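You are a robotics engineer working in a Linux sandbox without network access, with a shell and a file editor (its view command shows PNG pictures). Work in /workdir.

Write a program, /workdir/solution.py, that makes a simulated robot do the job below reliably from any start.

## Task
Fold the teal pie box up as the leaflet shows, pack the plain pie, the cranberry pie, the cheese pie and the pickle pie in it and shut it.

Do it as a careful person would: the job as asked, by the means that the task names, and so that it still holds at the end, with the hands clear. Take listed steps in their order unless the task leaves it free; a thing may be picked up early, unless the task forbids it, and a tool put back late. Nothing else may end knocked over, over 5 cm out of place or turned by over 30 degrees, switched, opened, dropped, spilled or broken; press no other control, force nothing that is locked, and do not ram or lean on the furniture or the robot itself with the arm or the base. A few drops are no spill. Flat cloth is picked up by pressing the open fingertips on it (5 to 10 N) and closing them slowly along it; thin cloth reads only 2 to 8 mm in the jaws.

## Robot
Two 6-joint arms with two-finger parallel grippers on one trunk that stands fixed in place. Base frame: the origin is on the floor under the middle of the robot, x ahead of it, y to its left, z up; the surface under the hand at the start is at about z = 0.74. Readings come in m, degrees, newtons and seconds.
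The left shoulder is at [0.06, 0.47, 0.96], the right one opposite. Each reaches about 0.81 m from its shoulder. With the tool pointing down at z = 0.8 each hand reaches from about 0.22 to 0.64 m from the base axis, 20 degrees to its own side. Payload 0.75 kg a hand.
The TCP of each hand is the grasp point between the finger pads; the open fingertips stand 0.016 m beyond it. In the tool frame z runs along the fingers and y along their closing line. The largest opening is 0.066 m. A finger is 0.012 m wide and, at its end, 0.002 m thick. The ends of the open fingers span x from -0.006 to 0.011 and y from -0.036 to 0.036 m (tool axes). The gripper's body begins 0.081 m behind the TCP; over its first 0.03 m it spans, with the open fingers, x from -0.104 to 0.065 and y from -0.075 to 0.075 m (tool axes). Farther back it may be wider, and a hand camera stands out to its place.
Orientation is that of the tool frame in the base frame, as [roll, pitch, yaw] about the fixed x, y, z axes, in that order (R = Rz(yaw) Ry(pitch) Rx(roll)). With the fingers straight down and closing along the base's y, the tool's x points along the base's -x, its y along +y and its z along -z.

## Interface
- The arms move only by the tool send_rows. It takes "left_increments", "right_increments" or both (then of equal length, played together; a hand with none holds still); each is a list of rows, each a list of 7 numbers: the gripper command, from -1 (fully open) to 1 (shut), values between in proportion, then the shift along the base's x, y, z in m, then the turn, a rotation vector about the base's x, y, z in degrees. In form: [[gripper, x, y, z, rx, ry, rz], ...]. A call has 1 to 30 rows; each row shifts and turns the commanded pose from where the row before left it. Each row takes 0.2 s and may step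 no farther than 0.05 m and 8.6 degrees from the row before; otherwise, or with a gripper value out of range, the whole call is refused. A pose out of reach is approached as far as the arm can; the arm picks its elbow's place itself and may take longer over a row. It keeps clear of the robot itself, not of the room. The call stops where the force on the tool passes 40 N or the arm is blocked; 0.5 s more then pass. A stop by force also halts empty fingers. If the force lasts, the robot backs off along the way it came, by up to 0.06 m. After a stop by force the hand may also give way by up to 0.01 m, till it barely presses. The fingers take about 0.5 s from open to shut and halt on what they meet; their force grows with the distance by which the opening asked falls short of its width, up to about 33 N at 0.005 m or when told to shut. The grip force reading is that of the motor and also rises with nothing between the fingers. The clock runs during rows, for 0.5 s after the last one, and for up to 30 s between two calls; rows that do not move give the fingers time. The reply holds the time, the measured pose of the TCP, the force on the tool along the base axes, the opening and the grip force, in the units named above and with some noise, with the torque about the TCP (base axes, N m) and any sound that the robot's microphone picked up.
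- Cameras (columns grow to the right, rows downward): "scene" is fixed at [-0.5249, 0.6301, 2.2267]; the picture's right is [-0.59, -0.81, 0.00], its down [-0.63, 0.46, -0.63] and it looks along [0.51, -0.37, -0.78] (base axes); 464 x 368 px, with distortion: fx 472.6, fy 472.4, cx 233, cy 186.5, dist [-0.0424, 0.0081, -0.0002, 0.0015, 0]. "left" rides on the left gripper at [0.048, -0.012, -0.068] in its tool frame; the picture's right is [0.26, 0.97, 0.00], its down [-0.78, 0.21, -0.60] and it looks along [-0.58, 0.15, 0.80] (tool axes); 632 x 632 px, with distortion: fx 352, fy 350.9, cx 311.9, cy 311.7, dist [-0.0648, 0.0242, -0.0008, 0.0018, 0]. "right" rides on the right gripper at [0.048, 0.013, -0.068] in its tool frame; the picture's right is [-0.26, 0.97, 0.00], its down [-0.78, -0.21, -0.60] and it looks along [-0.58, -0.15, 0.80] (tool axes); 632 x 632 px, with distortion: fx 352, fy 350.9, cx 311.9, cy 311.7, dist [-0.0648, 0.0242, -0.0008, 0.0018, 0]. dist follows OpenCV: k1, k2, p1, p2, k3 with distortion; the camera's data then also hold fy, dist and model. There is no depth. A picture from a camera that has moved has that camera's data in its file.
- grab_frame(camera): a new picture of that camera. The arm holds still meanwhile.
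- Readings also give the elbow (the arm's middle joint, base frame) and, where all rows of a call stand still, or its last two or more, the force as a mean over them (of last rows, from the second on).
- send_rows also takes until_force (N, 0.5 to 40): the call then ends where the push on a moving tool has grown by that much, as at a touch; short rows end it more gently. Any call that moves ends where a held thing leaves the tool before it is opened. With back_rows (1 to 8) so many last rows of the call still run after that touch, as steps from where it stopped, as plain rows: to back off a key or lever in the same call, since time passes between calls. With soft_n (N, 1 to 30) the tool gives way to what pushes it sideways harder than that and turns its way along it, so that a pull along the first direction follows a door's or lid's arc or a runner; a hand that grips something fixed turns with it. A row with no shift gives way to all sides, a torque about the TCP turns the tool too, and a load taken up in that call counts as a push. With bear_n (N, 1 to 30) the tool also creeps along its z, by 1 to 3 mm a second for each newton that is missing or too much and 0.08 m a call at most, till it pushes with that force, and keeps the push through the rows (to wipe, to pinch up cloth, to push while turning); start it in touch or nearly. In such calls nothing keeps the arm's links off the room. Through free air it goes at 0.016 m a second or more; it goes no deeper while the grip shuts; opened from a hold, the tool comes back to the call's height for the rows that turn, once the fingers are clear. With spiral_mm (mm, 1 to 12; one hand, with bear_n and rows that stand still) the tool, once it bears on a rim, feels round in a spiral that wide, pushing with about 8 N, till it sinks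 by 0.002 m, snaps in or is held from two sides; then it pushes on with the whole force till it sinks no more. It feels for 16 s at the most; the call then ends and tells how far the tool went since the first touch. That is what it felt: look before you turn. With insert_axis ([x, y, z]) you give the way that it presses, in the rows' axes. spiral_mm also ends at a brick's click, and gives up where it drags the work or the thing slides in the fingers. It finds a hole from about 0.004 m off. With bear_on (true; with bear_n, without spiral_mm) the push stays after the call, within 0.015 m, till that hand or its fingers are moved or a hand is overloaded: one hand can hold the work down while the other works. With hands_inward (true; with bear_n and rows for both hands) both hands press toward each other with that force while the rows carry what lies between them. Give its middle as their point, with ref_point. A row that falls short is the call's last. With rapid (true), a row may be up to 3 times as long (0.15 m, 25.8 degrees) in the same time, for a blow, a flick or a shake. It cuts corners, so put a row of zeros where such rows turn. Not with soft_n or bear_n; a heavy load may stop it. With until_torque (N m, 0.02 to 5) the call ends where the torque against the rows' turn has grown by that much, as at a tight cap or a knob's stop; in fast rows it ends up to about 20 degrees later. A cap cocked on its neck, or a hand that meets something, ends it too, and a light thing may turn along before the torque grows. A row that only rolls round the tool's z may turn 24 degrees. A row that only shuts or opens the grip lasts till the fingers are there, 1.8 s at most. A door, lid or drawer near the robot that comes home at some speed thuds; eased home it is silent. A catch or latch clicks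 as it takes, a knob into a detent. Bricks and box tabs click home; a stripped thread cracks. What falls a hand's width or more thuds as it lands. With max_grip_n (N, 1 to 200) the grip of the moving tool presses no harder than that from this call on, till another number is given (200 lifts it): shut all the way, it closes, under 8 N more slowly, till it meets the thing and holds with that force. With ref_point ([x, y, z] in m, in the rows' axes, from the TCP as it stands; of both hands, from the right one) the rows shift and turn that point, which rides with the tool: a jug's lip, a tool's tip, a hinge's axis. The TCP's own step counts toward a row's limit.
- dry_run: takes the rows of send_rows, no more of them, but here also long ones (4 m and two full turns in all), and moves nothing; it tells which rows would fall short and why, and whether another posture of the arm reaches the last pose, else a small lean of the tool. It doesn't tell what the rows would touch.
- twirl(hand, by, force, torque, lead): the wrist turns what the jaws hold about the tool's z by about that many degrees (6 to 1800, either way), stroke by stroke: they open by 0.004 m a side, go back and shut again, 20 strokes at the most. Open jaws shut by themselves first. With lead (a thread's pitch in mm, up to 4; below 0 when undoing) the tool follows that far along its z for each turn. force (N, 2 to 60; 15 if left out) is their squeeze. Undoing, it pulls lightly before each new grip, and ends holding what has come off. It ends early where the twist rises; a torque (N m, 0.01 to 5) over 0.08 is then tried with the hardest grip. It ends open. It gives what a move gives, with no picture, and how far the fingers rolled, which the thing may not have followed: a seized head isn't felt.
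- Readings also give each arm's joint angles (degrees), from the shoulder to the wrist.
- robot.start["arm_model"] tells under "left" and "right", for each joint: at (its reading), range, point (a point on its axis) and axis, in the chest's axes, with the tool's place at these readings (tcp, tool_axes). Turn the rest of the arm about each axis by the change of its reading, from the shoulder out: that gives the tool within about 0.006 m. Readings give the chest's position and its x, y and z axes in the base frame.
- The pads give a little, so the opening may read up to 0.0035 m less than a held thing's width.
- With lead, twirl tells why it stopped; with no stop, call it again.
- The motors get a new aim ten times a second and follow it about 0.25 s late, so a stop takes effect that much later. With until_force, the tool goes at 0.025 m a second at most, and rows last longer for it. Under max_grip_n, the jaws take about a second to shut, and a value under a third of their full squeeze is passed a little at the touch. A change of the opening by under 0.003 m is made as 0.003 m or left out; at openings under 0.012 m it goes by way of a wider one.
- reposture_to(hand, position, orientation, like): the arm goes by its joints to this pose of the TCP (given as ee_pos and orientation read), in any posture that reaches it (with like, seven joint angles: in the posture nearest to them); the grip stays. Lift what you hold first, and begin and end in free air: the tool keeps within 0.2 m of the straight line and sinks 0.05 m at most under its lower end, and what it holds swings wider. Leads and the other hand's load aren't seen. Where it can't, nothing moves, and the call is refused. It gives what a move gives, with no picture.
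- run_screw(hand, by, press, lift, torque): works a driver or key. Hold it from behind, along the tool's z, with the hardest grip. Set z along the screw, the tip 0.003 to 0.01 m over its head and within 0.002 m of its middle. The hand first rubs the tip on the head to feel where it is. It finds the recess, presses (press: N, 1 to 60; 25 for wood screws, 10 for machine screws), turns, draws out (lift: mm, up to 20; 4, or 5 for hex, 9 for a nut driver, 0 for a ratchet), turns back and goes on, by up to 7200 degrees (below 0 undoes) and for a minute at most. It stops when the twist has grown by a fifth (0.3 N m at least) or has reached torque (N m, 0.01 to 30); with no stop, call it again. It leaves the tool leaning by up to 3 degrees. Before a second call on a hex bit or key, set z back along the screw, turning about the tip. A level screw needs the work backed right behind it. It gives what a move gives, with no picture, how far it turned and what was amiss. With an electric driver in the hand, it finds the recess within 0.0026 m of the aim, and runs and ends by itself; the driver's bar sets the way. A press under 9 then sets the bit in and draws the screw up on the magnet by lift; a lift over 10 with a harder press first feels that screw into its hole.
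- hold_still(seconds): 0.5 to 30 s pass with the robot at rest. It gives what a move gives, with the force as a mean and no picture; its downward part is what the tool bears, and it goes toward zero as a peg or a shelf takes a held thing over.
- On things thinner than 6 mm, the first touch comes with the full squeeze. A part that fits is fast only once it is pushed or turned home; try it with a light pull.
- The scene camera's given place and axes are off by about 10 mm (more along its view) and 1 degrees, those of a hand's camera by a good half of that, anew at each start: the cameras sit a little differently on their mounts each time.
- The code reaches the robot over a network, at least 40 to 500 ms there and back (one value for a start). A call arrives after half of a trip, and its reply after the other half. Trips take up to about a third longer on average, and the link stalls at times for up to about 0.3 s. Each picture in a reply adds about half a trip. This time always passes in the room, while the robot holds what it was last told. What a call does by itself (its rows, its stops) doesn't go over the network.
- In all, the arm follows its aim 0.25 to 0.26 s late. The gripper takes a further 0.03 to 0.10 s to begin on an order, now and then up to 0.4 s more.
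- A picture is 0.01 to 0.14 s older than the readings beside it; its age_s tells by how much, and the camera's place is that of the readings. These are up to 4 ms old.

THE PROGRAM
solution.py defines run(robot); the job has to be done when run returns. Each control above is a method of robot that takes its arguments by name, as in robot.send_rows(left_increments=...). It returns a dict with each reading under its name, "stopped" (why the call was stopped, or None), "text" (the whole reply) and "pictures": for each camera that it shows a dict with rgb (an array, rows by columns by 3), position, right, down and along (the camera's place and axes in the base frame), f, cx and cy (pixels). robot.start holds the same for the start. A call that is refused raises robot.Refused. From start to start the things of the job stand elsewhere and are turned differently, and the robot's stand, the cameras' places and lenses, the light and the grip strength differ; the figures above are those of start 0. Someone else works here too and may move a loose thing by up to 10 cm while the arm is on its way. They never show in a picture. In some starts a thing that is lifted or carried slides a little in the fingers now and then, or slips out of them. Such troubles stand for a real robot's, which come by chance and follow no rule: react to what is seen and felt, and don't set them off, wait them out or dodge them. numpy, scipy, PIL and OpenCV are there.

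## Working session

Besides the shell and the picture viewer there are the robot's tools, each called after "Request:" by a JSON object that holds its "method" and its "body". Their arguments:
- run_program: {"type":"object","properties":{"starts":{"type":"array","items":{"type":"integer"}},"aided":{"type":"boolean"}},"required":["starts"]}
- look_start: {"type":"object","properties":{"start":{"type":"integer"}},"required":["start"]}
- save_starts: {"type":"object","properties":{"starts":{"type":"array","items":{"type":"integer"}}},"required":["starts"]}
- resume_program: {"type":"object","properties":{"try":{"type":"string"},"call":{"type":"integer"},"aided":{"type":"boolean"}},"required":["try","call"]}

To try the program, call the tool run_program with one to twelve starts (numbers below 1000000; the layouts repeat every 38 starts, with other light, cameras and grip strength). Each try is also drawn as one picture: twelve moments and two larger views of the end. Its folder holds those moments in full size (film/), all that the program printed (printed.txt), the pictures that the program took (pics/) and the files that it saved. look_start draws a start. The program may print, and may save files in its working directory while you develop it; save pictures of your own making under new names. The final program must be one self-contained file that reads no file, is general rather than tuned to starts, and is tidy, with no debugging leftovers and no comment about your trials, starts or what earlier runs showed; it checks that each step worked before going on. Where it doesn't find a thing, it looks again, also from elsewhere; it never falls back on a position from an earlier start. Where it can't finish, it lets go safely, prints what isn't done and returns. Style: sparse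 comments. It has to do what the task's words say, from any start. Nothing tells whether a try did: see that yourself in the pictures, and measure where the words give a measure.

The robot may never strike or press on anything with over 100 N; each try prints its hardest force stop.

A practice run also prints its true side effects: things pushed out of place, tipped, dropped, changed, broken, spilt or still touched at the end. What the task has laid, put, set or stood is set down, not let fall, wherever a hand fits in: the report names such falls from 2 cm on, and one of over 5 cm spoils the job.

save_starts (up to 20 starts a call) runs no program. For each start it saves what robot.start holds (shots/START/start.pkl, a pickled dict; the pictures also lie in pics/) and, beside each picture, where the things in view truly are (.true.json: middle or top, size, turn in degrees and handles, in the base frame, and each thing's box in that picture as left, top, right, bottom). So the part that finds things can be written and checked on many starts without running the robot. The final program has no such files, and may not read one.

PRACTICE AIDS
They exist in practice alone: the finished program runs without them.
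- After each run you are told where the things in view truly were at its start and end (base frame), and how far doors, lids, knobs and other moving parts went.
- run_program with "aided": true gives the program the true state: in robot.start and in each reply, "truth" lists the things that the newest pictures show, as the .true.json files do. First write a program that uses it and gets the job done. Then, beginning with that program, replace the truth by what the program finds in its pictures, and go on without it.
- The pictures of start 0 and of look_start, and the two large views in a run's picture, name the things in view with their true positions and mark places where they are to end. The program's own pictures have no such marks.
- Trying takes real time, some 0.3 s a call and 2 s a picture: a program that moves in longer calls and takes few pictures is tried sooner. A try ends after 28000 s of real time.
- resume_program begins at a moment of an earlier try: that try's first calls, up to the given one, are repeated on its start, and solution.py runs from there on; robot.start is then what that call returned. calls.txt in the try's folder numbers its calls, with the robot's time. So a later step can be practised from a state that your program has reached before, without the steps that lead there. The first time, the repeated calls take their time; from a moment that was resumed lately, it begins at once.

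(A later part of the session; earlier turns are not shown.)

```bash
cd /workdir && cat src/70_fold.py src/90_job.py
```

```text
# ---------------------------------------------------------------- folding

HOOK_OPENING = 44.0
CREASE_LENGTH = {name: 40.0 if "ear" in name else 160.0 if name[:4] in ("wing", "flap") else 176.0 for name in CREASES}

# A free edge by which a crease is folded: its panel, the way to the crease, places along it with the spots for the
# holding hand, and how far the creases in between give under the load.
Edge = namedtuple("Edge", "crease panel inward places flex")


def rest_after(peak):
    return max(0.6 * (peak - 15), 0.7 * peak - 18, 0)


def side_edge(s):
    return Edge("side" + SIGN[s], "side" + SIGN[s], -s * X, [
        (vec(s * 131.85, y), [(abs(dx - 25) / 60 + (abs(v - y) / 60) ** 2, vec(-s * dx, v))
                              for dx in (10, 40) for v in range(-75, 76, 25) if abs(v - y) <= 80]) for y in (-60, 0, 60)], {})


def ear_edge(s, ear):
    end = -1 if ear == "fear" else 1
    return Edge("side" + SIGN[s], ear + SIGN[s], -s * X, [
        (vec(s * 130, end * 112), [(abs(dx - 25) / 60 + (110 - y) / 40, vec(-s * dx, end * y))
                                   for dx in (0, 25, 45) for y in (110, 90, 70)])], {ear + SIGN[s]: 28})


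def floor_spots(*ys):
    return [(abs(x) / 80 + k / 10, vec(x, y)) for k, y in enumerate(ys) for x in (-25, 0, 25)]


def front_edge(flex):
    return Edge("front", "inner", Y, [(vec(0, -185.3), floor_spots(30, 0, 55))], {"ridge": flex, "inner": flex})


def lid_edge(crease, flex):
    return Edge(crease, "flap", -Y, [(vec(x, 346.2), floor_spots(0, -25, 25, -45)) for x in (0, -30, 30)], flex)


def loaded(box, edge, angle, load=1.0):
    """The carton with an edge's crease at an angle and the creases in between bent by a share of the full load."""
    return box.bent({edge.crease: angle} | {c: box.angles[c] + k * min(load, 1) for c, k in edge.flex.items()})


def pad_cost(box, inward, finger, lean_wanted):
    """How well each tool orientation turns a finger's pad to an edge, leaning back from it like a spatula."""
    pad = -finger * ORIENTATIONS[:, :, 1]
    lean = np.degrees(np.arcsin(pad[:, 2]))
    askew = np.degrees(np.arccos(np.clip(unit(pad[:, :2]) @ box.way(*inward)[:2], -1, 1)))
    roll = np.degrees(np.arcsin(np.abs(ORIENTATIONS[:, 2, 0])))
    cost = ((lean - lean_wanted) / 16) ** 2 + (askew / 22) ** 2 + (roll / 45) ** 2
    return np.where((lean > 7) & (lean < lean_wanted + 14) & (askew < 26), cost, np.inf)


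def crease_force(box, crease, p, bend=60.0):
    """The force at p that holds a crease bent so far beyond its rest."""
    F = box.frames()[crease]
    way = np.cross(F[:3, :3] @ PANELS[crease][2], p - apply(F, vec(*PANELS[crease][1], 0)))
    return way / (way @ way) * CREASE_LENGTH[crease] * np.clip(bend / 36, 0, 1.15)


def nip_stops(box, edge, place, R, finger, top, preload):
    """A fingertip presses on the cut edge of a flat panel and takes it up by friction."""
    inward, start = box.way(*edge.inward), box.angles[edge.crease]
    p = box.point(edge.panel, *place, -CARD / 2)

    def stop(p, push=NO_FORCE, shape=box, way=Z):
        return Stop(standing(R, HOOK_OPENING, finger, p), HOOK_OPENING, push, shape, way)

    down = -Z * (p[2] < TABLE + 2.5)
    stops = [stop(p - inward * 11 + Z * 32), stop(p - inward * 7), stop(p - inward * 7, 3 * down), stop(p, inward + 2 * down),
             stop(p, inward * preload + 2 * down)]
    for angle in np.linspace(start, top, 8)[1:]:
        shape = loaded(box, edge, angle, (angle - start) / 20)
        p = shape.point(edge.panel, *place, -CARD / 2)
        lift = crease_force(shape, edge.crease, p, 2.4 * (angle - start))
        chord = unit(np.cross(box.way(*PANELS[edge.crease][2]), lift))
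        stops.append(stop(p, chord * preload + lift, shape, unit(lift)))
    after = box.bent({c: max(rest_after(shape.angles[c]), box.angles[c]) for c in CREASES})
    return stops + [stop(p, NO_FORCE, shape), stop(p - inward * 20 + Z * 12, NO_FORCE, after)]


def hooked(box, edge, place, R, finger, gap=0.0, depth=13.0):
    """The tool's pose with a finger reaching round a panel's free edge to its outer face."""
    F = box.frames()[edge.panel][:3, :3]
    pad = -finger * R[:, 1]
    share = pad @ F[:, 2] if pad @ F @ edge.inward > 0 else 1.0
    for d in np.arange(depth, -1, -0.7):
        T = touching(box, edge.panel, *(place + edge.inward[:2] * d * share), R, HOOK_OPENING, finger)
        if apply(T, finger_points(HOOK_OPENING))[:, 2].min() > TABLE - 0.3:
            break
    return shifted(T, -box.way(*edge.inward) * gap)


def hook_stops(box, edge, place, R, finger, peak, depth=13.0):
    """A finger gets behind a panel that stands ajar and folds it to the peak angle. The last four stops let it go."""
    start, pad = box.angles[edge.crease], -finger * R[:, 1]
    up = unit(np.cross(pad, box.way(*PANELS[edge.crease][2])))
    up *= np.sign(up[2])
    first, gap = hooked(box, edge, place, R, finger, 7, depth), box.point(edge.panel, *place)[2] - TABLE - 2.5
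    down = -3 * Z * (gap < depth)
    stops = [Stop(shifted(first, up * (depth + 20)), HOOK_OPENING, NO_FORCE, box), Stop(first, HOOK_OPENING, down, box)]
    for angle in np.r_[start, start + 5, np.linspace(start + 12, peak, int((peak - start) / 14) + 1)]:
        shape = loaded(box, edge, angle, (angle - start) / 12)
        F = shape.frames()[edge.panel][:3, :3]
        along = F @ edge.inward
        T = hooked(shape, edge, place, R, finger, depth=np.interp(-pad @ along, [-0.55, 0], [min(gap, depth), depth]))
        force = crease_force(shape, edge.crease, apply(T, fingertip(HOOK_OPENING, finger)), (angle - start + 3) * (1 + (start < 25)))
        force += unit(force) * np.clip(0.5 * (angle - 132), 0, 7) * edge.crease.startswith("side")
        slope = np.clip(1.2 * (pad @ along) / max(pad @ unit(force), 0.05), 0, 2.0)
        push = force + along * (np.linalg.norm(force) + 0.5) * slope + down * (angle == start)
        stops.append(Stop(T, HOOK_OPENING, push, shape, unit(force)))
    rest = rest_after(peak)
    for angle, load in (((2 * peak + rest) / 3, 0.5), ((peak + 2 * rest) / 3, 0.2), (rest, 0)):
        shape = loaded(box, edge, angle, load)
        T = hooked(shape, edge, place, R, finger, 6 * (angle == rest), depth)
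        stops.append(Stop(T, HOOK_OPENING, load * crease_force(shape, edge.crease, apply(T, fingertip(HOOK_OPENING, finger))), shape))
    return stops + [Stop(shifted(stops[-1].T, up * (depth + 25)), HOOK_OPENING, NO_FORCE, shape)]


def ear_spot(ear, reach=40.0, height=15.0):
    return (1 if ear[-1] == "+" else -1) * (86.5 + height), (1 if ear[0] == "b" else -1) * (88.3 + reach)


def ear_cost(box, ear, finger):
    """The fingertip has to meet an ear first: a push high up tips the side in and jams the ear on the floor."""
    ribs = np.array([(x, finger * y, -1) for x in (0.206, -0.362) for y in (0, 0.425)])
    normals = np.array([box.bent({ear: a}).frames()[ear][:3, 2] for a in (0, 35)])
    overhang = np.einsum("nij,rj,ki->nrk", ORIENTATIONS, ribs, normals).max((1, 2))
    facing = -finger * ORIENTATIONS[:, :, 1] @ normals[0]
    tilt = np.degrees(np.arccos(-ORIENTATIONS[:, 2, 2]))
    return np.where((overhang < 0.06) & (facing > 0.6) & (tilt < 43), (tilt / 40) ** 2 + 4 * np.maximum(overhang + 0.05, 0), np.inf)


def ear_stops(box, ear, R, finger, peak):
    """A finger sweeps an ear round its upright crease."""
    start, rest = box.angles[ear], rest_after(peak)
    up = unit(Z - R[:, 2])

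    def stop(angle, load, gap=0.0, lift=0.0):
        shape = box.bent({ear: angle})
        push = load * crease_force(shape, ear, shape.point(ear, *ear_spot(ear)))
        return Stop(shifted(touching(shape, ear, *ear_spot(ear), R, HOOK_OPENING, finger, gap), up * lift), HOOK_OPENING, push, shape)

    return [stop(start, 0, 12, 50), stop(start, 0, 12)] + [stop(a, a > start) for a in np.linspace(start, peak, 9)] + \
        [stop((2 * peak + rest) / 3, 0.5), stop((peak + 2 * rest) / 3, 0), stop(rest, 0, 7), stop(rest, 0, 7, 50)]


def roll_stops(box, u, roll, finger, lean):
    """One finger rolls the inner wall over the front wall; the other backs the front wall up, and the two squeeze low down."""
    start, rolled = box.angles["front"], box.angles["ridge"] + box.angles["inner"]

    def stop(front, total, load=1.0, gap=0.0, lift=0.0):
        ridge = np.interp(total, [0, rolled, max(rolled + 40, 115), 180], [0, box.angles["ridge"], 70, 90])
        shape = box.bent({"front": front, "ridge": ridge, "inner": total - ridge})
        tilt = np.interp(total, [100, 165], [lean, 0])
        R = box.T[:3, :3] @ rot(X * tilt) @ rot(Y * roll) @ aim(-Z, -finger * X)
        reach = np.interp(total, [40, 90, 180], [27, 32, 32])
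        T = touching(shape, "inner", u, -143.5 - reach, R, 0, finger, gap)
        room = inv(shape.frames()["front"])
        tip = apply(room @ T, fingertip(0))[2]
        opening = np.clip((tip + CARD / 2 + 1) / cos(tilt), 42 * (total < 90), 60)
        T = shifted(T, Z * lift) @ pose(-Y * finger * opening / 2)
        force = load * crease_force(shape, "front" if front < 90 else "inner", apply(T, fingertip(opening, finger)))
        if total > 100:
            force = force * [0, 0, 1]
        return Stop(T, opening, force, shape, shape.frames()["inner"][:3, 2])

    def squeeze(y, z, opening, total):
        R = box.T[:3, :3] @ rot(Y * roll) @ aim(-Z, -finger * X)
        shape = box.bent({"front": 90, "ridge": 81, "inner": total - 81})
        return Stop(pose(box.at(u, y, z) - R @ fingertip(0), R), opening, NO_FORCE, shape)

    start = min(start, 80)
    return [stop(start, rolled, 0, 8, 42), stop(start, rolled, 0, 8)] + \
        [stop(a, rolled + 13 * (a - start) / (90 - start), (a - start) / (90 - start)) for a in np.linspace(start, 89.9, 4)] + \
        [stop(90, total) for total in np.linspace(min(rolled + 28, 140), 147, 10)] + \
        [squeeze(*s) for s in ((-80, 9, 27, 150), (-84, 10, 18, 165), (-88, 12, 9, 175), (-88, 12, 0, 179), (-88, 12, 24, 179), (-88, 65, 24, 179))]


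class Folder(Planner):
    def plan_edge(self, edges, stops, angles, lean, **how):
        """The best plan, over edges, places, hands and fingers, for a stroke on a free edge."""
        groups, turn = [], self.box.T[:3, :3].T
        for edge in edges:
            for place, spots in edge.places:
                points = [loaded(self.box, edge, a, a != angles[0]).point(edge.panel, *place) for a in angles]
                for hand in HANDS:
                    options = [(cost, finger, lambda box, R=turn @ R, finger=finger, place=place, edge=edge:
                                stops(box, edge, place, box.T[:3, :3] @ R, finger, **how))
                               for finger in (1, -1) for cost, R in self.reachable(
                                   hand, points, pad_cost(self.box, edge.inward, finger, lean), HOOK_OPENING, finger)]
                    groups.append((hand, options, [edge.panel, edge.crease], spots))
        return self.best_of(groups)

    def plan_nip(self, edges, top, preload):
        return self.plan_edge(edges, nip_stops, (0, top), 14, top=top, preload=preload)

    def plan_hook(self, edge, peak, depth=13.0):
        start = self.box.angles[edge.crease]
        return self.plan_edge([edge], hook_stops, (start, (start + peak) / 2, peak), 25, peak=peak, depth=depth)

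    def plan_ear(self, ear, peak):
        turn, end = self.box.T[:3, :3].T, np.sign(ear_spot(ear)[1])
        points = [self.box.bent({ear: a}).point(ear, *ear_spot(ear)) for a in (0, 70, peak)]
        spots = floor_spots(-end * 20, -end * 50) + (floor_spots(90) if end < 0 else [])
        return self.best_of([(hand, [(k, finger, lambda box, R=turn @ R, finger=finger: ear_stops(box, ear, box.T[:3, :3] @ R, finger, peak))
                                     for finger in (1, -1) for k, R in self.reachable(
                                         hand, points, ear_cost(self.box, ear, finger), HOOK_OPENING, finger)], [ear], spots)
                             for hand in HANDS])

    def plan_roll(self):
        options = [((roll / 30) ** 2 + abs(u) / 30 + abs(lean - 22) / 20, finger, lambda box, how=(u, roll, finger, lean): roll_stops(box, *how))
                   for u in (0, -20, 20) for roll in range(-40, 41, 10) for finger in (1, -1) for lean in (22, 12)]
        return self.best_of([(hand, options, ["front", "ridge", "inner"], floor_spots(50, 25, 75)) for hand in HANDS])

    def nip(self, plan):
        stops = self.begin(plan)
        for part in (stops[1:3], stops[3:4], stops[4:5]):
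            self.stroke(plan.hand, part, step=3.5)
        if self.drive(plan.hand, stops[5:-2], step=3, follow=True):
            self.stroke(plan.hand, stops[-2:])
            self.box = stops[-1].box
        return plan.hand

    def hook(self, plan, seconds):
        stops = self.begin(plan)
        self.stroke(plan.hand, stops[1:2])
        if self.drive(plan.hand, stops[2:-4] + stops[-5:-4]):
            self.pause(seconds)
            self.stroke(plan.hand, stops[-4:], step=7)
            self.box = stops[-1].box
        return plan.hand

    def sweep(self, plan, seconds):
        stops = self.begin(plan)
        self.stroke(plan.hand, stops[:-4])
        self.pause(seconds)
        self.stroke(plan.hand, stops[-4:], step=7)
        self.box = stops[-1].box
        return plan.hand

    def roll(self, plan):
        stops, arm = self.begin(plan), self[plan.hand]
        self.stroke(plan.hand, stops[:2])
        for stop in stops[2:-3]:
            self.stroke(plan.hand, [stop], step=3)
            if arm.lag[2] < -7:
                self.stroke(plan.hand, [Stop(shifted(arm.T, self.box.way(0, -y, z)), 42, NO_FORCE, None)
                                        for y, z in ((0, 0), (10, 25), (30, 55))])
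                return plan.hand
        self.stroke(plan.hand, stops[-3:-2] * 5 + stops[-2:-1] * 3 + stops[-1:])
        self.box = stops[-1].box
        return plan.hand
# ---------------------------------------------------------------- the job

# Places (x, y, yaw) at which the arms get at the carton well.
NEAR_SIDE, FAR_SIDE, MIDDLE = [(405, 60, 24), (415, 30, -24)], [(335, 60, 24), (335, 20, -24)], [(355, 45, 3)]
LID_RANGE = {"back": (0, 95), "lid": (0, 100)}


class Job(Closer):
    def recover(self, doubts):
        """Draws the hands back and finds the carton anew."""
        for _ in range(3):
            try:
                for hand in sorted(HANDS, key=lambda h: h in self.holding):
                    self.back_off(hand)
                hand = min(HANDS, key=lambda h: np.linalg.norm(SHOULDER[h] - self.box.T[:3, 3]))
                self.park(self.other(hand))
                return self.inspect(hand, doubts, 2)
            except Astray as error:
                last = error
        raise Trouble(last)

    def work(self, what, done, doubts, stroke, tries=6):
        """Makes strokes, looking at the result of each, until a step is seen to be done."""
        for attempt in range(tries + 1):
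            if done(self.box.angles):
                return
            if attempt == tries:
                raise Trouble(what)
            try:
                hand = stroke(self.box.angles, attempt)
                self.back_off(hand)
                self.inspect(hand, doubts)
                self.wary = True
            except Astray:
                self.recover(doubts)
                self.wary = False

    def edge_height(self, edge):
        return self.box.point(edge.panel, *edge.places[0][0])[2] - TABLE - CARD / 2

    def fold_side(self, s):
        name, spots = "side" + SIGN[s], FAR_SIDE if s * cos(self.box.yaw) > 0 else NEAR_SIDE
        ears = [ear_edge(s, ear) for ear in ("fear", "bear")]

        def stroke(angles, attempt):
            if angles[name] < 3.5:
                return self.nip(self.situate(lambda: self.plan_nip(ears, 42, min(12 + attempt, 15)), spots, 1.4))
            peak = 147 if angles[name] < 70 else np.clip(147 + 1.4 * (90 - angles[name]), 150, 158)
            return self.hook(self.situate(lambda: self.plan_hook(side_edge(s), peak), spots, 2.0), 30)

        self.work(f"the {name} wall is not up", lambda a: a[name] > 84, {name: (0, 108)} | {e.panel: (-60, 45) for e in ears}, stroke, 8)

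    def fold_ear(self, ear):
        self.work(f"the {ear} ear is not in", lambda a: a[ear] > 68, {ear: (-60, 105)},
                  lambda _, attempt: self.sweep(self.situate(lambda: self.plan_ear(ear, min(134 + 4 * attempt, 146)), MIDDLE, 1.2), 8))

    def fold_front(self):
        def stroke(angles, attempt):
            if self.edge_height(front_edge(0)) < 6:
                return self.nip(self.situate(lambda: self.plan_nip([front_edge(26)], 20, min(7 + attempt, 11)), MIDDLE, 1.2))
            if angles["front"] < 35:
                return self.hook(self.situate(lambda: self.plan_hook(front_edge(7), 90), MIDDLE, 1.2), 3)
            return self.roll(self.situate(self.plan_roll, MIDDLE, 0.9))

        self.work("the front wall is not locked", lambda a: a["front"] > 83 and a["ridge"] + a["inner"] > 168,
                  {"front": (0, 99), "ridge": (0, 99), "inner": (0, 108)}, stroke, 9)

    def raise_lid(self):
        edge = lid_edge("lid", {"back": 11, "flap": 5})

        def stroke(angles, attempt):
            if self.edge_height(edge) < 24:
                return self.nip(self.situate(lambda: self.plan_nip([edge], min(30 + 3 * attempt, 39), 8), MIDDLE, 1.0))
            return self.play_plan(self.situate(lambda: self.plan_raise(min(6 + attempt, 10)), MIDDLE, 1.3), -6, 30)

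        self.work("the back wall is not up", lambda a: a["back"] > 33, LID_RANGE | {"flap": (-30, 45)}, stroke)

    def fold_hem(self, panel, enough, bend):
        def stroke(angles, attempt):
            if angles[panel] < 58 or panel == "flap":
                return self.play_plan(self.situate(lambda: self.plan_bend(panel, bend + 2 * attempt), MIDDLE, 1.4), -6, 3)
            return self.play_plan(self.situate(lambda: self.plan_clamp(panel, min(160 + 2 * attempt, 168)), MIDDLE, 1.4), -3, 10)

        self.work(f"the lid's {panel} is not folded in", lambda a: a[panel] > enough, LID_RANGE | {panel: (-15, 120)}, stroke)

    def packed(self, kind):
        return np.abs(apply(inv(self.box.T), self.pies[kind])[:2]).max() < 47

    def plan_packing(self):
        """A plan for the first pie, if there is one for each of them and for the lid after that."""
        before, plans = dict(self.pies), [self.plan_shut()]
        for kind, slot in zip(PIES, self.slots()):
            if plans[-1]:
                plans.append(self.plan_carry(kind, slot))
                self.pies[kind] = self.box.at(*slot)
        self.pies = before
        return plans[-1] and max(plans, key=lambda plan: plan.cost)

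    def slots(self):
        shoulder = min(SHOULDER.values(), key=lambda p: np.linalg.norm(p - self.pies[PIES[-1]]))
        return sorted(SLOTS, key=lambda slot: -np.linalg.norm(self.box.at(*slot) - shoulder))

    def pack(self, kind, slot):
        for _ in range(4):
            source = self.pies[kind]
            try:
                plan = self.plan_carry(kind, slot)
                if plan is None:
                    break
                self.carry(plan, kind, slot)
                top, share = fit_pie(self.look(plan.hand), self.pies[kind])
                self.pies[kind] = top
                if share > 0.3 and self.packed(kind):
                    return
            except Astray:
                for hand in HANDS:
                    self.back_off(hand)
            if not self.seek_pies([kind], [self.pies[kind], source, (source + self.box.at(*slot)) / 2]):
                break
            if self.packed(kind):
                return
        raise Trouble(f"the {kind} pie is not packed")

    def pack_pies(self):
        for hand in HANDS:
            self.let_go(hand)
        self.situate(self.plan_packing, MIDDLE, 1.8)
        for kind, slot in zip(PIES, self.slots()):
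            self.pack(kind, slot)

    def shut_lid(self):
        def stroke(angles, attempt):
            plan = self.plan_shut()
            if plan is None:
                raise Trouble("no way to reach the lid")
            return self.shut(plan)

        self.work("the lid is not shut", lambda a: a["back"] + a["lid"] > 177, {"back": (30, 96), "lid": (10, 99), "flap": (30, 100)}, stroke, 3)

    def steps(self):
        far = lambda: 1 if cos(self.box.yaw) > 0 else -1
        return [
            ("finding the things", self.survey),
            ("folding up the sides", lambda: [self.fold_side(s * far()) for s in (1, -1)]),
            ("folding in the front ears", lambda: [self.fold_ear("fear" + n) for n in SIGN.values()]),
            ("locking the front wall", self.fold_front),
            ("folding in the back ears", lambda: [self.fold_ear("bear" + n) for n in SIGN.values()]),
            ("raising the back wall", self.raise_lid),
            ("folding the wings", lambda: [self.fold_hem("wing" + n, 89, 124) for n in SIGN.values()]),
            ("folding the flap", lambda: self.fold_hem("flap", 48, 106)),
            ("packing the pies", self.pack_pies),
            ("shutting the lid", self.shut_lid),
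        ]

    def withdraw(self):
        for act in (self.back_off, self.park):
            for hand in sorted(HANDS, key=lambda h: h in self.holding):
                try:
                    act(hand)
                except Trouble as error:
                    print(f"The {hand} hand is not clear: {error}")


def run(robot):
    job = Job(robot)
    steps = job.steps()
    for index, (_, step) in enumerate(steps):
        try:
            step()
        except (Trouble, robot.Refused) as error:
            print(f"Stopped: {error}. Not done: {', '.join(name for name, _ in steps[index:])}.")
            break
    else:
        print("The box is folded, packed and shut.")
    if job.box is not None:
        job.withdraw()
```

```bash
cd /workdir && cat src/75_lid.py src/77_pies.py src/80_close.py
```

```text
# ---------------------------------------------------------------- the lid

# For each panel that hangs on the lid: the way out from its crease, and points on the crease with the side to reach them from.
HEMS = {"wing" + SIGN[s]: (s * X, [(vec(s * 82.1, y, 0), s) for y in (279, 270)]) for s in SIGN} | {
    "flap": (Y, [(vec(x, 309.6, 0), side) for x in (0, -35, 35) for side in (1, -1)])}
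HEM_WIDTH = 36.6


def grasp_at(p, along, flip):
    """The tool's pose in the flat blank, closing across the card with its fingertips at p; finger flip is on the inner face."""
    return pose(p, np.stack([np.cross(flip * Z, along), flip * Z, along], 1)) @ pose(-fingertip(0))


def backed(stop, distance):
    return stop._replace(T=stop.T @ pose(-Z * distance))


def raise_stops(box, u, lean, flip, bend, pull):
    """The fingers take the lid by its flap and pull on it as they swing it up, which brings the back wall along."""
    grasp = grasp_at(vec(u, 322, 0), rot(Z * lean) @ -Y, flip)

    def stop(back, lid, opening=0, force=0.0):
        shape = box.bent({"back": back, "lid": lid, "flap": np.interp(back + lid, [80, 118], [0, -bend])})
        return Stop(shape.frames()["flap"] @ grasp, opening, shape.frames()["lid"][:3, :3] @ vec(0, force, 0.12 * force), shape)

    back, lid = box.angles["back"], box.angles["lid"]
    lifted = stop(back, max(lid, 36 - back), 44)
    first = lifted._replace(T=shifted(lifted.T, box.point("flap", u, 322) - lifted.box.point("flap", u, 322)), box=box)
    last = stop(46, lid + 6, 26)
    return [backed(first, 45), first, lifted, lifted._replace(opening=0)] + \
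        [stop(b, 28, force=pull) for b in np.linspace(back + 8, 90, 8)] + \
        [stop(76, 22, force=pull / 2), stop(62, 18), stop(46, lid + 6), last, backed(last, 45)]


def bend_stops(box, panel, point, lean, flip, lower, peak):
    """The fingers take a wing or the flap by its faces and turn it in, laying the lid back by a share meanwhile."""
    out = HEMS[panel][0]
    grasp = grasp_at(point + out * 19, rot(Z * lean) @ -out, flip)
    start, rest = box.angles[panel], rest_after(peak)

    def stop(angle, opening=0):
        keep = 1 - lower * np.clip((angle - start) / (peak - start), 0, 1)
        shape = box.bent({panel: angle, "back": box.angles["back"] * keep, "lid": box.angles["lid"] * keep})
        return Stop(shape.frames()[panel] @ grasp, opening, NO_FORCE, shape)

    return [backed(stop(start, 36), 42), stop(start, 36)] + [stop(a) for a in np.linspace(start, peak, 9)] + \
        [stop(a) for a in np.linspace(peak, rest, 4)[1:]] + [stop(rest, 22), backed(stop(rest, 22), 42)]


def clamp_stops(box, panel, point, lean, flip, most, peak, reach=29.0):
    """One finger on the back of the lid and one on a standing wing or flap squeeze the corner between them flat."""
    out, F = HEMS[panel][0], box.frames()["lid"]
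    start = box.angles[panel]

    def stop(angle, force=0.0, above=0.0, behind=0.0):
        tip = min(90 - angle / 2, most)
        turn = rot(np.cross(Z, out) * tip)
        R = turn @ grasp_at(point, rot(Z * lean) @ -out, flip)[:3, :3]
        p = point + out * (reach * cos(angle) + CARD / 2 * sin(angle)) + Z * (reach * sin(angle) - CARD / 2 * cos(angle))
        width = (p[2] + CARD / 2) / cos(tip) + behind + np.interp(angle, [95, 125], [3, -1.5])
        p = p + np.sign(R[:, 0] @ turn @ out) * R[:, 0] * TIP_WIDTH / 2 + turn @ Z * (above - width) / 2
        return Stop(F @ pose(p, R) @ pose(-fingertip(0)), min(width + above, MAX_OPEN), F[:3, :3] @ -out * force, box.bent({panel: angle}))

    first, last = stop(start, 0, 11, 5), stop(peak, 0, 38, 6)._replace(box=box.bent({panel: rest_after(peak)}))
    return [backed(first, 55), first] + \
        [stop(a, np.interp(a, [start, start + 15, 115, 135], [0, 3, 3, 0])) for a in np.linspace(start, peak, 12)] + [last, backed(last, 60)]


class LidFolder(Folder):
    def plan_raise(self, pull):
        options = [(abs(u) / 40 + (lean / 45) ** 2 + bend / 40, 0, lambda box, how=(u, lean, flip, bend): raise_stops(box, *how, pull))
                   for u in (0, -25, 25) for lean in range(-45, 46, 15) for flip in (-1, 1) for bend in (0, 15, 30)]
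        return self.best_of([(hand, options, ["flap"], floor_spots(10, -10, -30), 30) for hand in HANDS])

    def plan_bend(self, panel, peak):
        lowers = (0, 0.4, 0.8) if panel == "flap" else (0,)
        options = [((lean / 130) ** 2 + lower + i / 10, 0, lambda box, how=(point, side * lean, flip, lower): bend_stops(box, panel, *how, peak))
                   for i, (point, side) in enumerate(HEMS[panel][1]) for lean in range(0, 76, 5) for flip in (-1, 1) for lower in lowers]
        return self.best_of([(hand, options, [panel], floor_spots(10, -10, -30), 30) for hand in HANDS])

    def plan_clamp(self, panel, peak):
        options = [((lean / 130) ** 2 + i / 10 + (50 - most) / 30, 0, lambda box, how=(point, side * lean, flip, most): clamp_stops(box, panel, *how, peak))
                   for i, (point, side) in enumerate(HEMS[panel][1]) for lean in range(0, 71, 10) for flip in (-1, 1) for most in (50, 40, 30)]
        return self.best_of([(hand, options, [panel, "lid"] + ["flap"], floor_spots(10, -10, -30), 30) for hand in HANDS])

    def play_plan(self, plan, peak, seconds):
        """Plays a stroke, waiting for the fingers where they open or shut, and holds the stop with the index peak."""
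        stops = self.begin(plan)
        for part in (stops[:peak + 1 or None], stops[peak + 1:]):
            batch = []
            for stop in part:
                if abs(stop.opening - (batch[-1].opening if batch else self[plan.hand].grip)) > 18:
                    self.stroke(plan.hand, batch + [stop] * 3, step=6, turn=4)
                    batch = []
                else:
                    batch.append(stop)
            if batch:
                self.stroke(plan.hand, batch, step=6, turn=4)
            self.pause(seconds)
            seconds = 0
        self.box = stops[-1].box
        return plan.hand
# ---------------------------------------------------------------- the pies

PIE_FORCE, FULL_FORCE, PIE_WIDTH = 4.0, 200.0, 2 * PIE_RADIUS
PACKED_TOP = CARD + PIE_HEIGHT
SLOTS = [vec(x, y, PACKED_TOP) for y in (38, -34) for x in (36, -36)]


def pie_grasp(top, heading, tilt):
    """The tool's pose with upright pads on the sides of a pie."""
    R = rot(Z * heading) @ rot(Y * tilt) @ aim(-Z, X)
    return pose(top - Z * 14 - R @ vec(TIP_X, 0, TIP_Z - 7.5), R)


def carry_stops(box, source, target, tilt, headings):
    """Above the pie, round it, shut; up, across and down; open and away."""
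    way = np.linspace(source, target, 7)
    P = box.outline()
    below = P[np.linalg.norm(P[:, None, :2] - np.linspace(source, target, 30)[:, :2], axis=-1).min(1) < 60, 2]
    level = max(below.max(initial=0), PIE_TOP + 5) + 16 + PIE_HEIGHT
    first, last = pie_grasp(source, headings[0], tilt), pie_grasp(target, headings[1], tilt)
    across = [pie_grasp(vec(*p[:2], level), heading, tilt) for p, heading in zip(way, np.linspace(*headings, 7))]
    return [Stop(T, opening, NO_FORCE, box) for T, opening in [
        (shifted(first, Z * 55), MAX_OPEN), (first, MAX_OPEN), (shifted(first, Z * 12), PIE_WIDTH), *((T, PIE_WIDTH) for T in across),
        (shifted(last, Z * 25), PIE_WIDTH), (last, PIE_WIDTH + 9), (shifted(last, Z * 30), PIE_WIDTH + 9),
        (shifted(last, Z * 70), PIE_WIDTH + 9)]]


class Packer(LidFolder):
    def pie_grasps(self, hand, top, tilt, opening):
        """The headings, best first with their costs, from which a hand gets at a pie."""
        headings, found = np.arange(-180, 180, 15.0), []
        ends = np.array([pie_grasp(top, heading, tilt) for heading in headings])
        room = np.minimum(*(ease(inverses(hand, pose(Z * z) @ ends) - self[hand].errors[:6]) for z in (0, 70)))
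        for heading, T, slack in zip(headings[room > 3], ends[room > 3], room[room > 3]):
            stops = [Stop(shifted(T, Z * z), opening, NO_FORCE, self.box) for z in (0, 25)]
            Q = self.joints_along(hand, stops)
            gap = -1 if Q is None else self.room_along(hand, Q, stops, ["floor"])
            if gap >= 0:
                found.append((6 / slack + 3 / (gap + 2), heading))
        return sorted(found)[:5]

    def plan_carry(self, kind, slot):
        source, groups = self.pies.pop(kind), []
        for hand in HANDS:
            options = []
            for tilt in range(-42, 43, 7):
                picks = self.pie_grasps(hand, source, tilt, MAX_OPEN)
                options += [(a + b + (tilt / 45) ** 2 + abs(end - start) / 400, 0,
                             lambda box, how=(tilt, (start, end)): carry_stops(box, self.pies.get(kind, source), box.at(*slot), *how))
                            for b, heading in (self.pie_grasps(hand, self.box.at(*slot), tilt, PIE_WIDTH + 9) if picks else ())
                            for a, start in picks for end in (heading - 360, heading, heading + 360) if abs(end - start) < 200]
            groups.append((hand, options, ["floor"], None, 6))
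        plan = self.best_of(groups)
        self.pies[kind] = source
        return plan

    def carry(self, plan, kind, slot):
        """Takes a pie where it is seen and sets it down in its slot."""
        hand, arm = plan.hand, self[plan.hand]
        self.take_up(plan)
        top, share = fit_pie(self.look(hand), self.pies[kind], 3.0)
        if share < 0.4 or np.linalg.norm(top - self.pies[kind]) > 16:
            raise Astray(f"the {kind} pie is not where it was")
        self.pies[kind] = top
        stops = plan.stops(self.box)
        self.stroke(hand, [stops[1]._replace(T=shifted(stops[1].T, Z * 28))])
        self.home_in(hand, 1.5)
        self.stroke(hand, stops[1:2], step=4)
        self.grip(hand, 0, 8, max_grip_n=PIE_FORCE)
        held = apply(inv(arm.T), top)
        shut = [stop._replace(opening=0) for stop in stops]
        for part, step in ((shut[2:3], 4), (shut[3:-4], 12)):
            if abs(arm.opening - PIE_WIDTH) > 7:
                raise Astray(f"the {kind} pie is not in the fingers")
            self.stroke(hand, part, step=step, turn=4, carrying=True)
            self.pies[kind] = apply(arm.T, held)
        view = self.look(hand)
        top, share = fit_pie(view, self.pies[kind], 4.0)
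        held = apply(inv(arm.T), top) if share > 0.3 else held
        self.observe(hand, view)
        down = pose(self.box.at(*slot) - stops[-3].T[:3, :3] @ held, stops[-3].T[:3, :3])
        self.stroke(hand, [Stop(shifted(down, Z * 14), 0, NO_FORCE, None)], carrying=True)
        self.home_in(hand, 1.5, carrying=True)
        self.stroke(hand, [Stop(down, 0, NO_FORCE, None)], step=2.5, carrying=True)
        self.pies[kind] = self.box.at(*slot)
        self.grip(hand, PIE_WIDTH + 9, 3)
        self.stroke(hand, [Stop(shifted(down, Z * z), PIE_WIDTH + 9, NO_FORCE, None) for z in (30, 70)])
        self.grip(hand, MAX_OPEN, 2, max_grip_n=FULL_FORCE)
# ---------------------------------------------------------------- shutting the lid

LID_AJAR = 70.0
# The front hand's tilt, place and push; the rear hand's tilt and downward push.
SHUTTING = ((30, -115, 0, 29, 3), (30, -100, 1.5, 29, 3), (30, -90, 3, 29, 3), (34, -82, 4.5, 29, 4), (40, -76, 6, 29, 5),
            (42, -75, 6, 29, 6), (42, -75, 6, 26, 8), (42, -75, 6, 23, 10), (42, -76, 6, 20, 12), (42, -78, 6, 17, 12),
            (42, -86, 3, 15, 11), (42, -110, 0, 14, 10), (42, -130, 0, 10, 12), (42, -130, 0, 8, 15))


def fork(end, tilt, yaw, flip):
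    """A tool orientation in the box frame that points at the rear (end 1) or front (-1) with one finger over the other, and the lower finger."""
    R = rot(Z * yaw) @ aim(vec(0, -end * sin(tilt), -cos(tilt)), flip * X)
    return R, -end * flip


def rear_stops(box, u, yaw, flip):
    """The lower finger sets the back wall upright; then the hand turns about it, and the upper finger brings the lid over."""
    def stop(tilt, y, force, back=90.0, z=36.0):
        R, low = fork(1, tilt, yaw * tilt / 70, flip)
        T = pose(vec(u, y, z) - R @ fingertip(MAX_OPEN, low), R)
        tip = apply(T, fingertip(MAX_OPEN + 2 * TIP_THICK, -low)) - vec(0, 91.5 + 44.9 * cos(back), CARD / 2 + 44.9 * sin(back))
        shape = box.bent({"back": back, "lid": max(atan(tip[2], tip[1]) + 1 - back, box.angles["lid"])})
        return Stop(box.T @ T, MAX_OPEN, box.way(0, -force, 0) - Z * 3 * cos(tilt) * (force > 0), shape, -box.way(*Y))

    back, lid = box.angles["back"], box.angles["lid"]
    far = 132 + 44.9 * cos(back) + (100 - 44.9 * sin(back)) / np.tan(np.radians(np.clip(back + lid, 40, 89)))
    return [stop(68, far, 0, back)] + [stop(68, y, f, b) for y, f, b in zip(np.linspace(far - 18, 93, 5), (0, 1, 2, 4, 7), np.linspace(back, 90, 5))] + \
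        [stop(tilt, 93, force) for tilt, force in ((60, 8), (52, 8), (44, 7), (37, 5), (31, 3))]


def fence_stops(box, u, yaw, flip):
    """The shut fingers stand against the front wall."""
    R = box.T[:3, :3] @ fork(-1, 46, yaw, flip)[0]
    T = touching(box, "front", u, -124, R, 0, 0)
    return [Stop(shifted(T, box.way(0, -25, 30)), 0, NO_FORCE, box), Stop(shifted(T, box.way(0, -6, 0)), 0, NO_FORCE, box), Stop(T, 0, NO_FORCE, box)]


def horn_stops(box, u, yaw, flip):
    """The back of the shut fingers pushes the flap's edge in over the front wall and leads it down like a shoehorn."""
    def stop(tilt, y, force, z=58.0):
        R, low = fork(-1, tilt, yaw, flip)
        return Stop(box.T @ pose(vec(u, y, z) - R @ fingertip(2 * TIP_THICK, -low), R), 0, box.way(0, force, 0), box)

    return [stop(32, -140, 0, 62)] + [stop(*row[:3]) for row in SHUTTING] + [stop(42, -150, 0, 90)]


def press_stops(box, u, yaw, flip):
    """The rear hand turns on about its lower finger, so that the upper one presses the lid down; the last three stops leave it."""
    def stop(tilt, forward, down, y=93.0, z=36.0):
        R, low = fork(1, tilt, yaw * tilt / 70, flip)
        shape = box.bent({"back": 90, "lid": np.interp(tilt, [8, 31], [90, LID_AJAR]), "flap": 90})
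        return Stop(box.T @ pose(vec(u, y, z) - R @ fingertip(MAX_OPEN, low), R), MAX_OPEN, box.way(0, -forward, -down), shape)

    return [stop(tilt, force + 1, down) for _, _, force, tilt, down in SHUTTING] + \
        [stop(10, 0, 0, 98, 40), stop(14, 0, 0, 110, 70), stop(25, 0, 0, 135, 115)]


class Closer(Packer):
    def plan_shut(self):
        """Plans for the rear and the front hand, with the joint cost in the first; None if either has none."""
        ajar = {"back": 90, "lid": LID_AJAR}
        hows = [(abs(u) / 30 + (yaw / 20) ** 2, (u, yaw, flip)) for u in (0, -20, 20) for yaw in range(-20, 21, 10) for flip in (-1, 1)]
        rear, front = HANDS[::1 if cos(self.box.yaw) > 0 else -1]
        pushes = self.choose(rear, [(k, -how[2], lambda box, how=how: rear_stops(box, *how) + press_stops(box, *how)) for k, how in hows],
                             ["back", "lid"], tries=30)
        guides = self.choose(front, [(k, 0, lambda box, how=how: fence_stops(box, *how) + horn_stops(box.bent(ajar | {"flap": 90}), *how))
                                     for k, how in hows], ["front", "ridge", "inner", "flap", "lid"], tries=30)
        return pushes and guides and pushes._replace(cost=(pushes.cost + guides.cost) / 2, hold=guides)

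    def shut(self, plan):
        """Brings the lid over with its wings inside the sides, tucks the flap in and presses the lid home."""
        rear, front, count = plan.hand, plan.hold.hand, len(SHUTTING)
        self.take_up(plan._replace(hold=None))
        self.observe(rear)
        pushes = plan.stops(self.box)[:-count - 3]
        fence = self.begin(plan.hold)[:3]
        self.stroke(front, fence)
        self.duet({rear: pushes, front: [fence[-1]._replace(push=-0.8 * stop.push * [1, 1, 0]) for stop in pushes]})
        self.box = self.box.bent({"back": 90, "lid": LID_AJAR})
        guides = plan.hold.stops(self.box)[3:]
        self.stroke(front, [fence[1], guides[0]])
        self.observe(front)
        guides, pushes = plan.hold.stops(self.box)[4:], plan.stops(self.box)[-count - 3:]
        extra, turn = np.zeros((2, 3)), self.box.T[:3, :3]
        for push, guide in zip(pushes[:count], guides):
            self.duet({hand: [stop._replace(T=shifted(stop.T, turn @ e))] for hand, stop, e in zip((rear, front), (push, guide), extra)}, 4)
            lags = np.array([self[rear].lag, self[front].lag]) @ turn - extra
            lags[1, 1] -= lags[0, 1]
            extra = np.clip(extra + 0.6 * lags * [0, 1, 1], [[0, -9, -12], [0, -5, -5]], [[0, 5, 5], [0, 12, 12]])
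        self.pause(20)
        self.duet({rear: pushes[count:], front: guides[-1:] * 3})
        self.box = self.box.bent({"lid": 90, "flap": 90})
        return front
```

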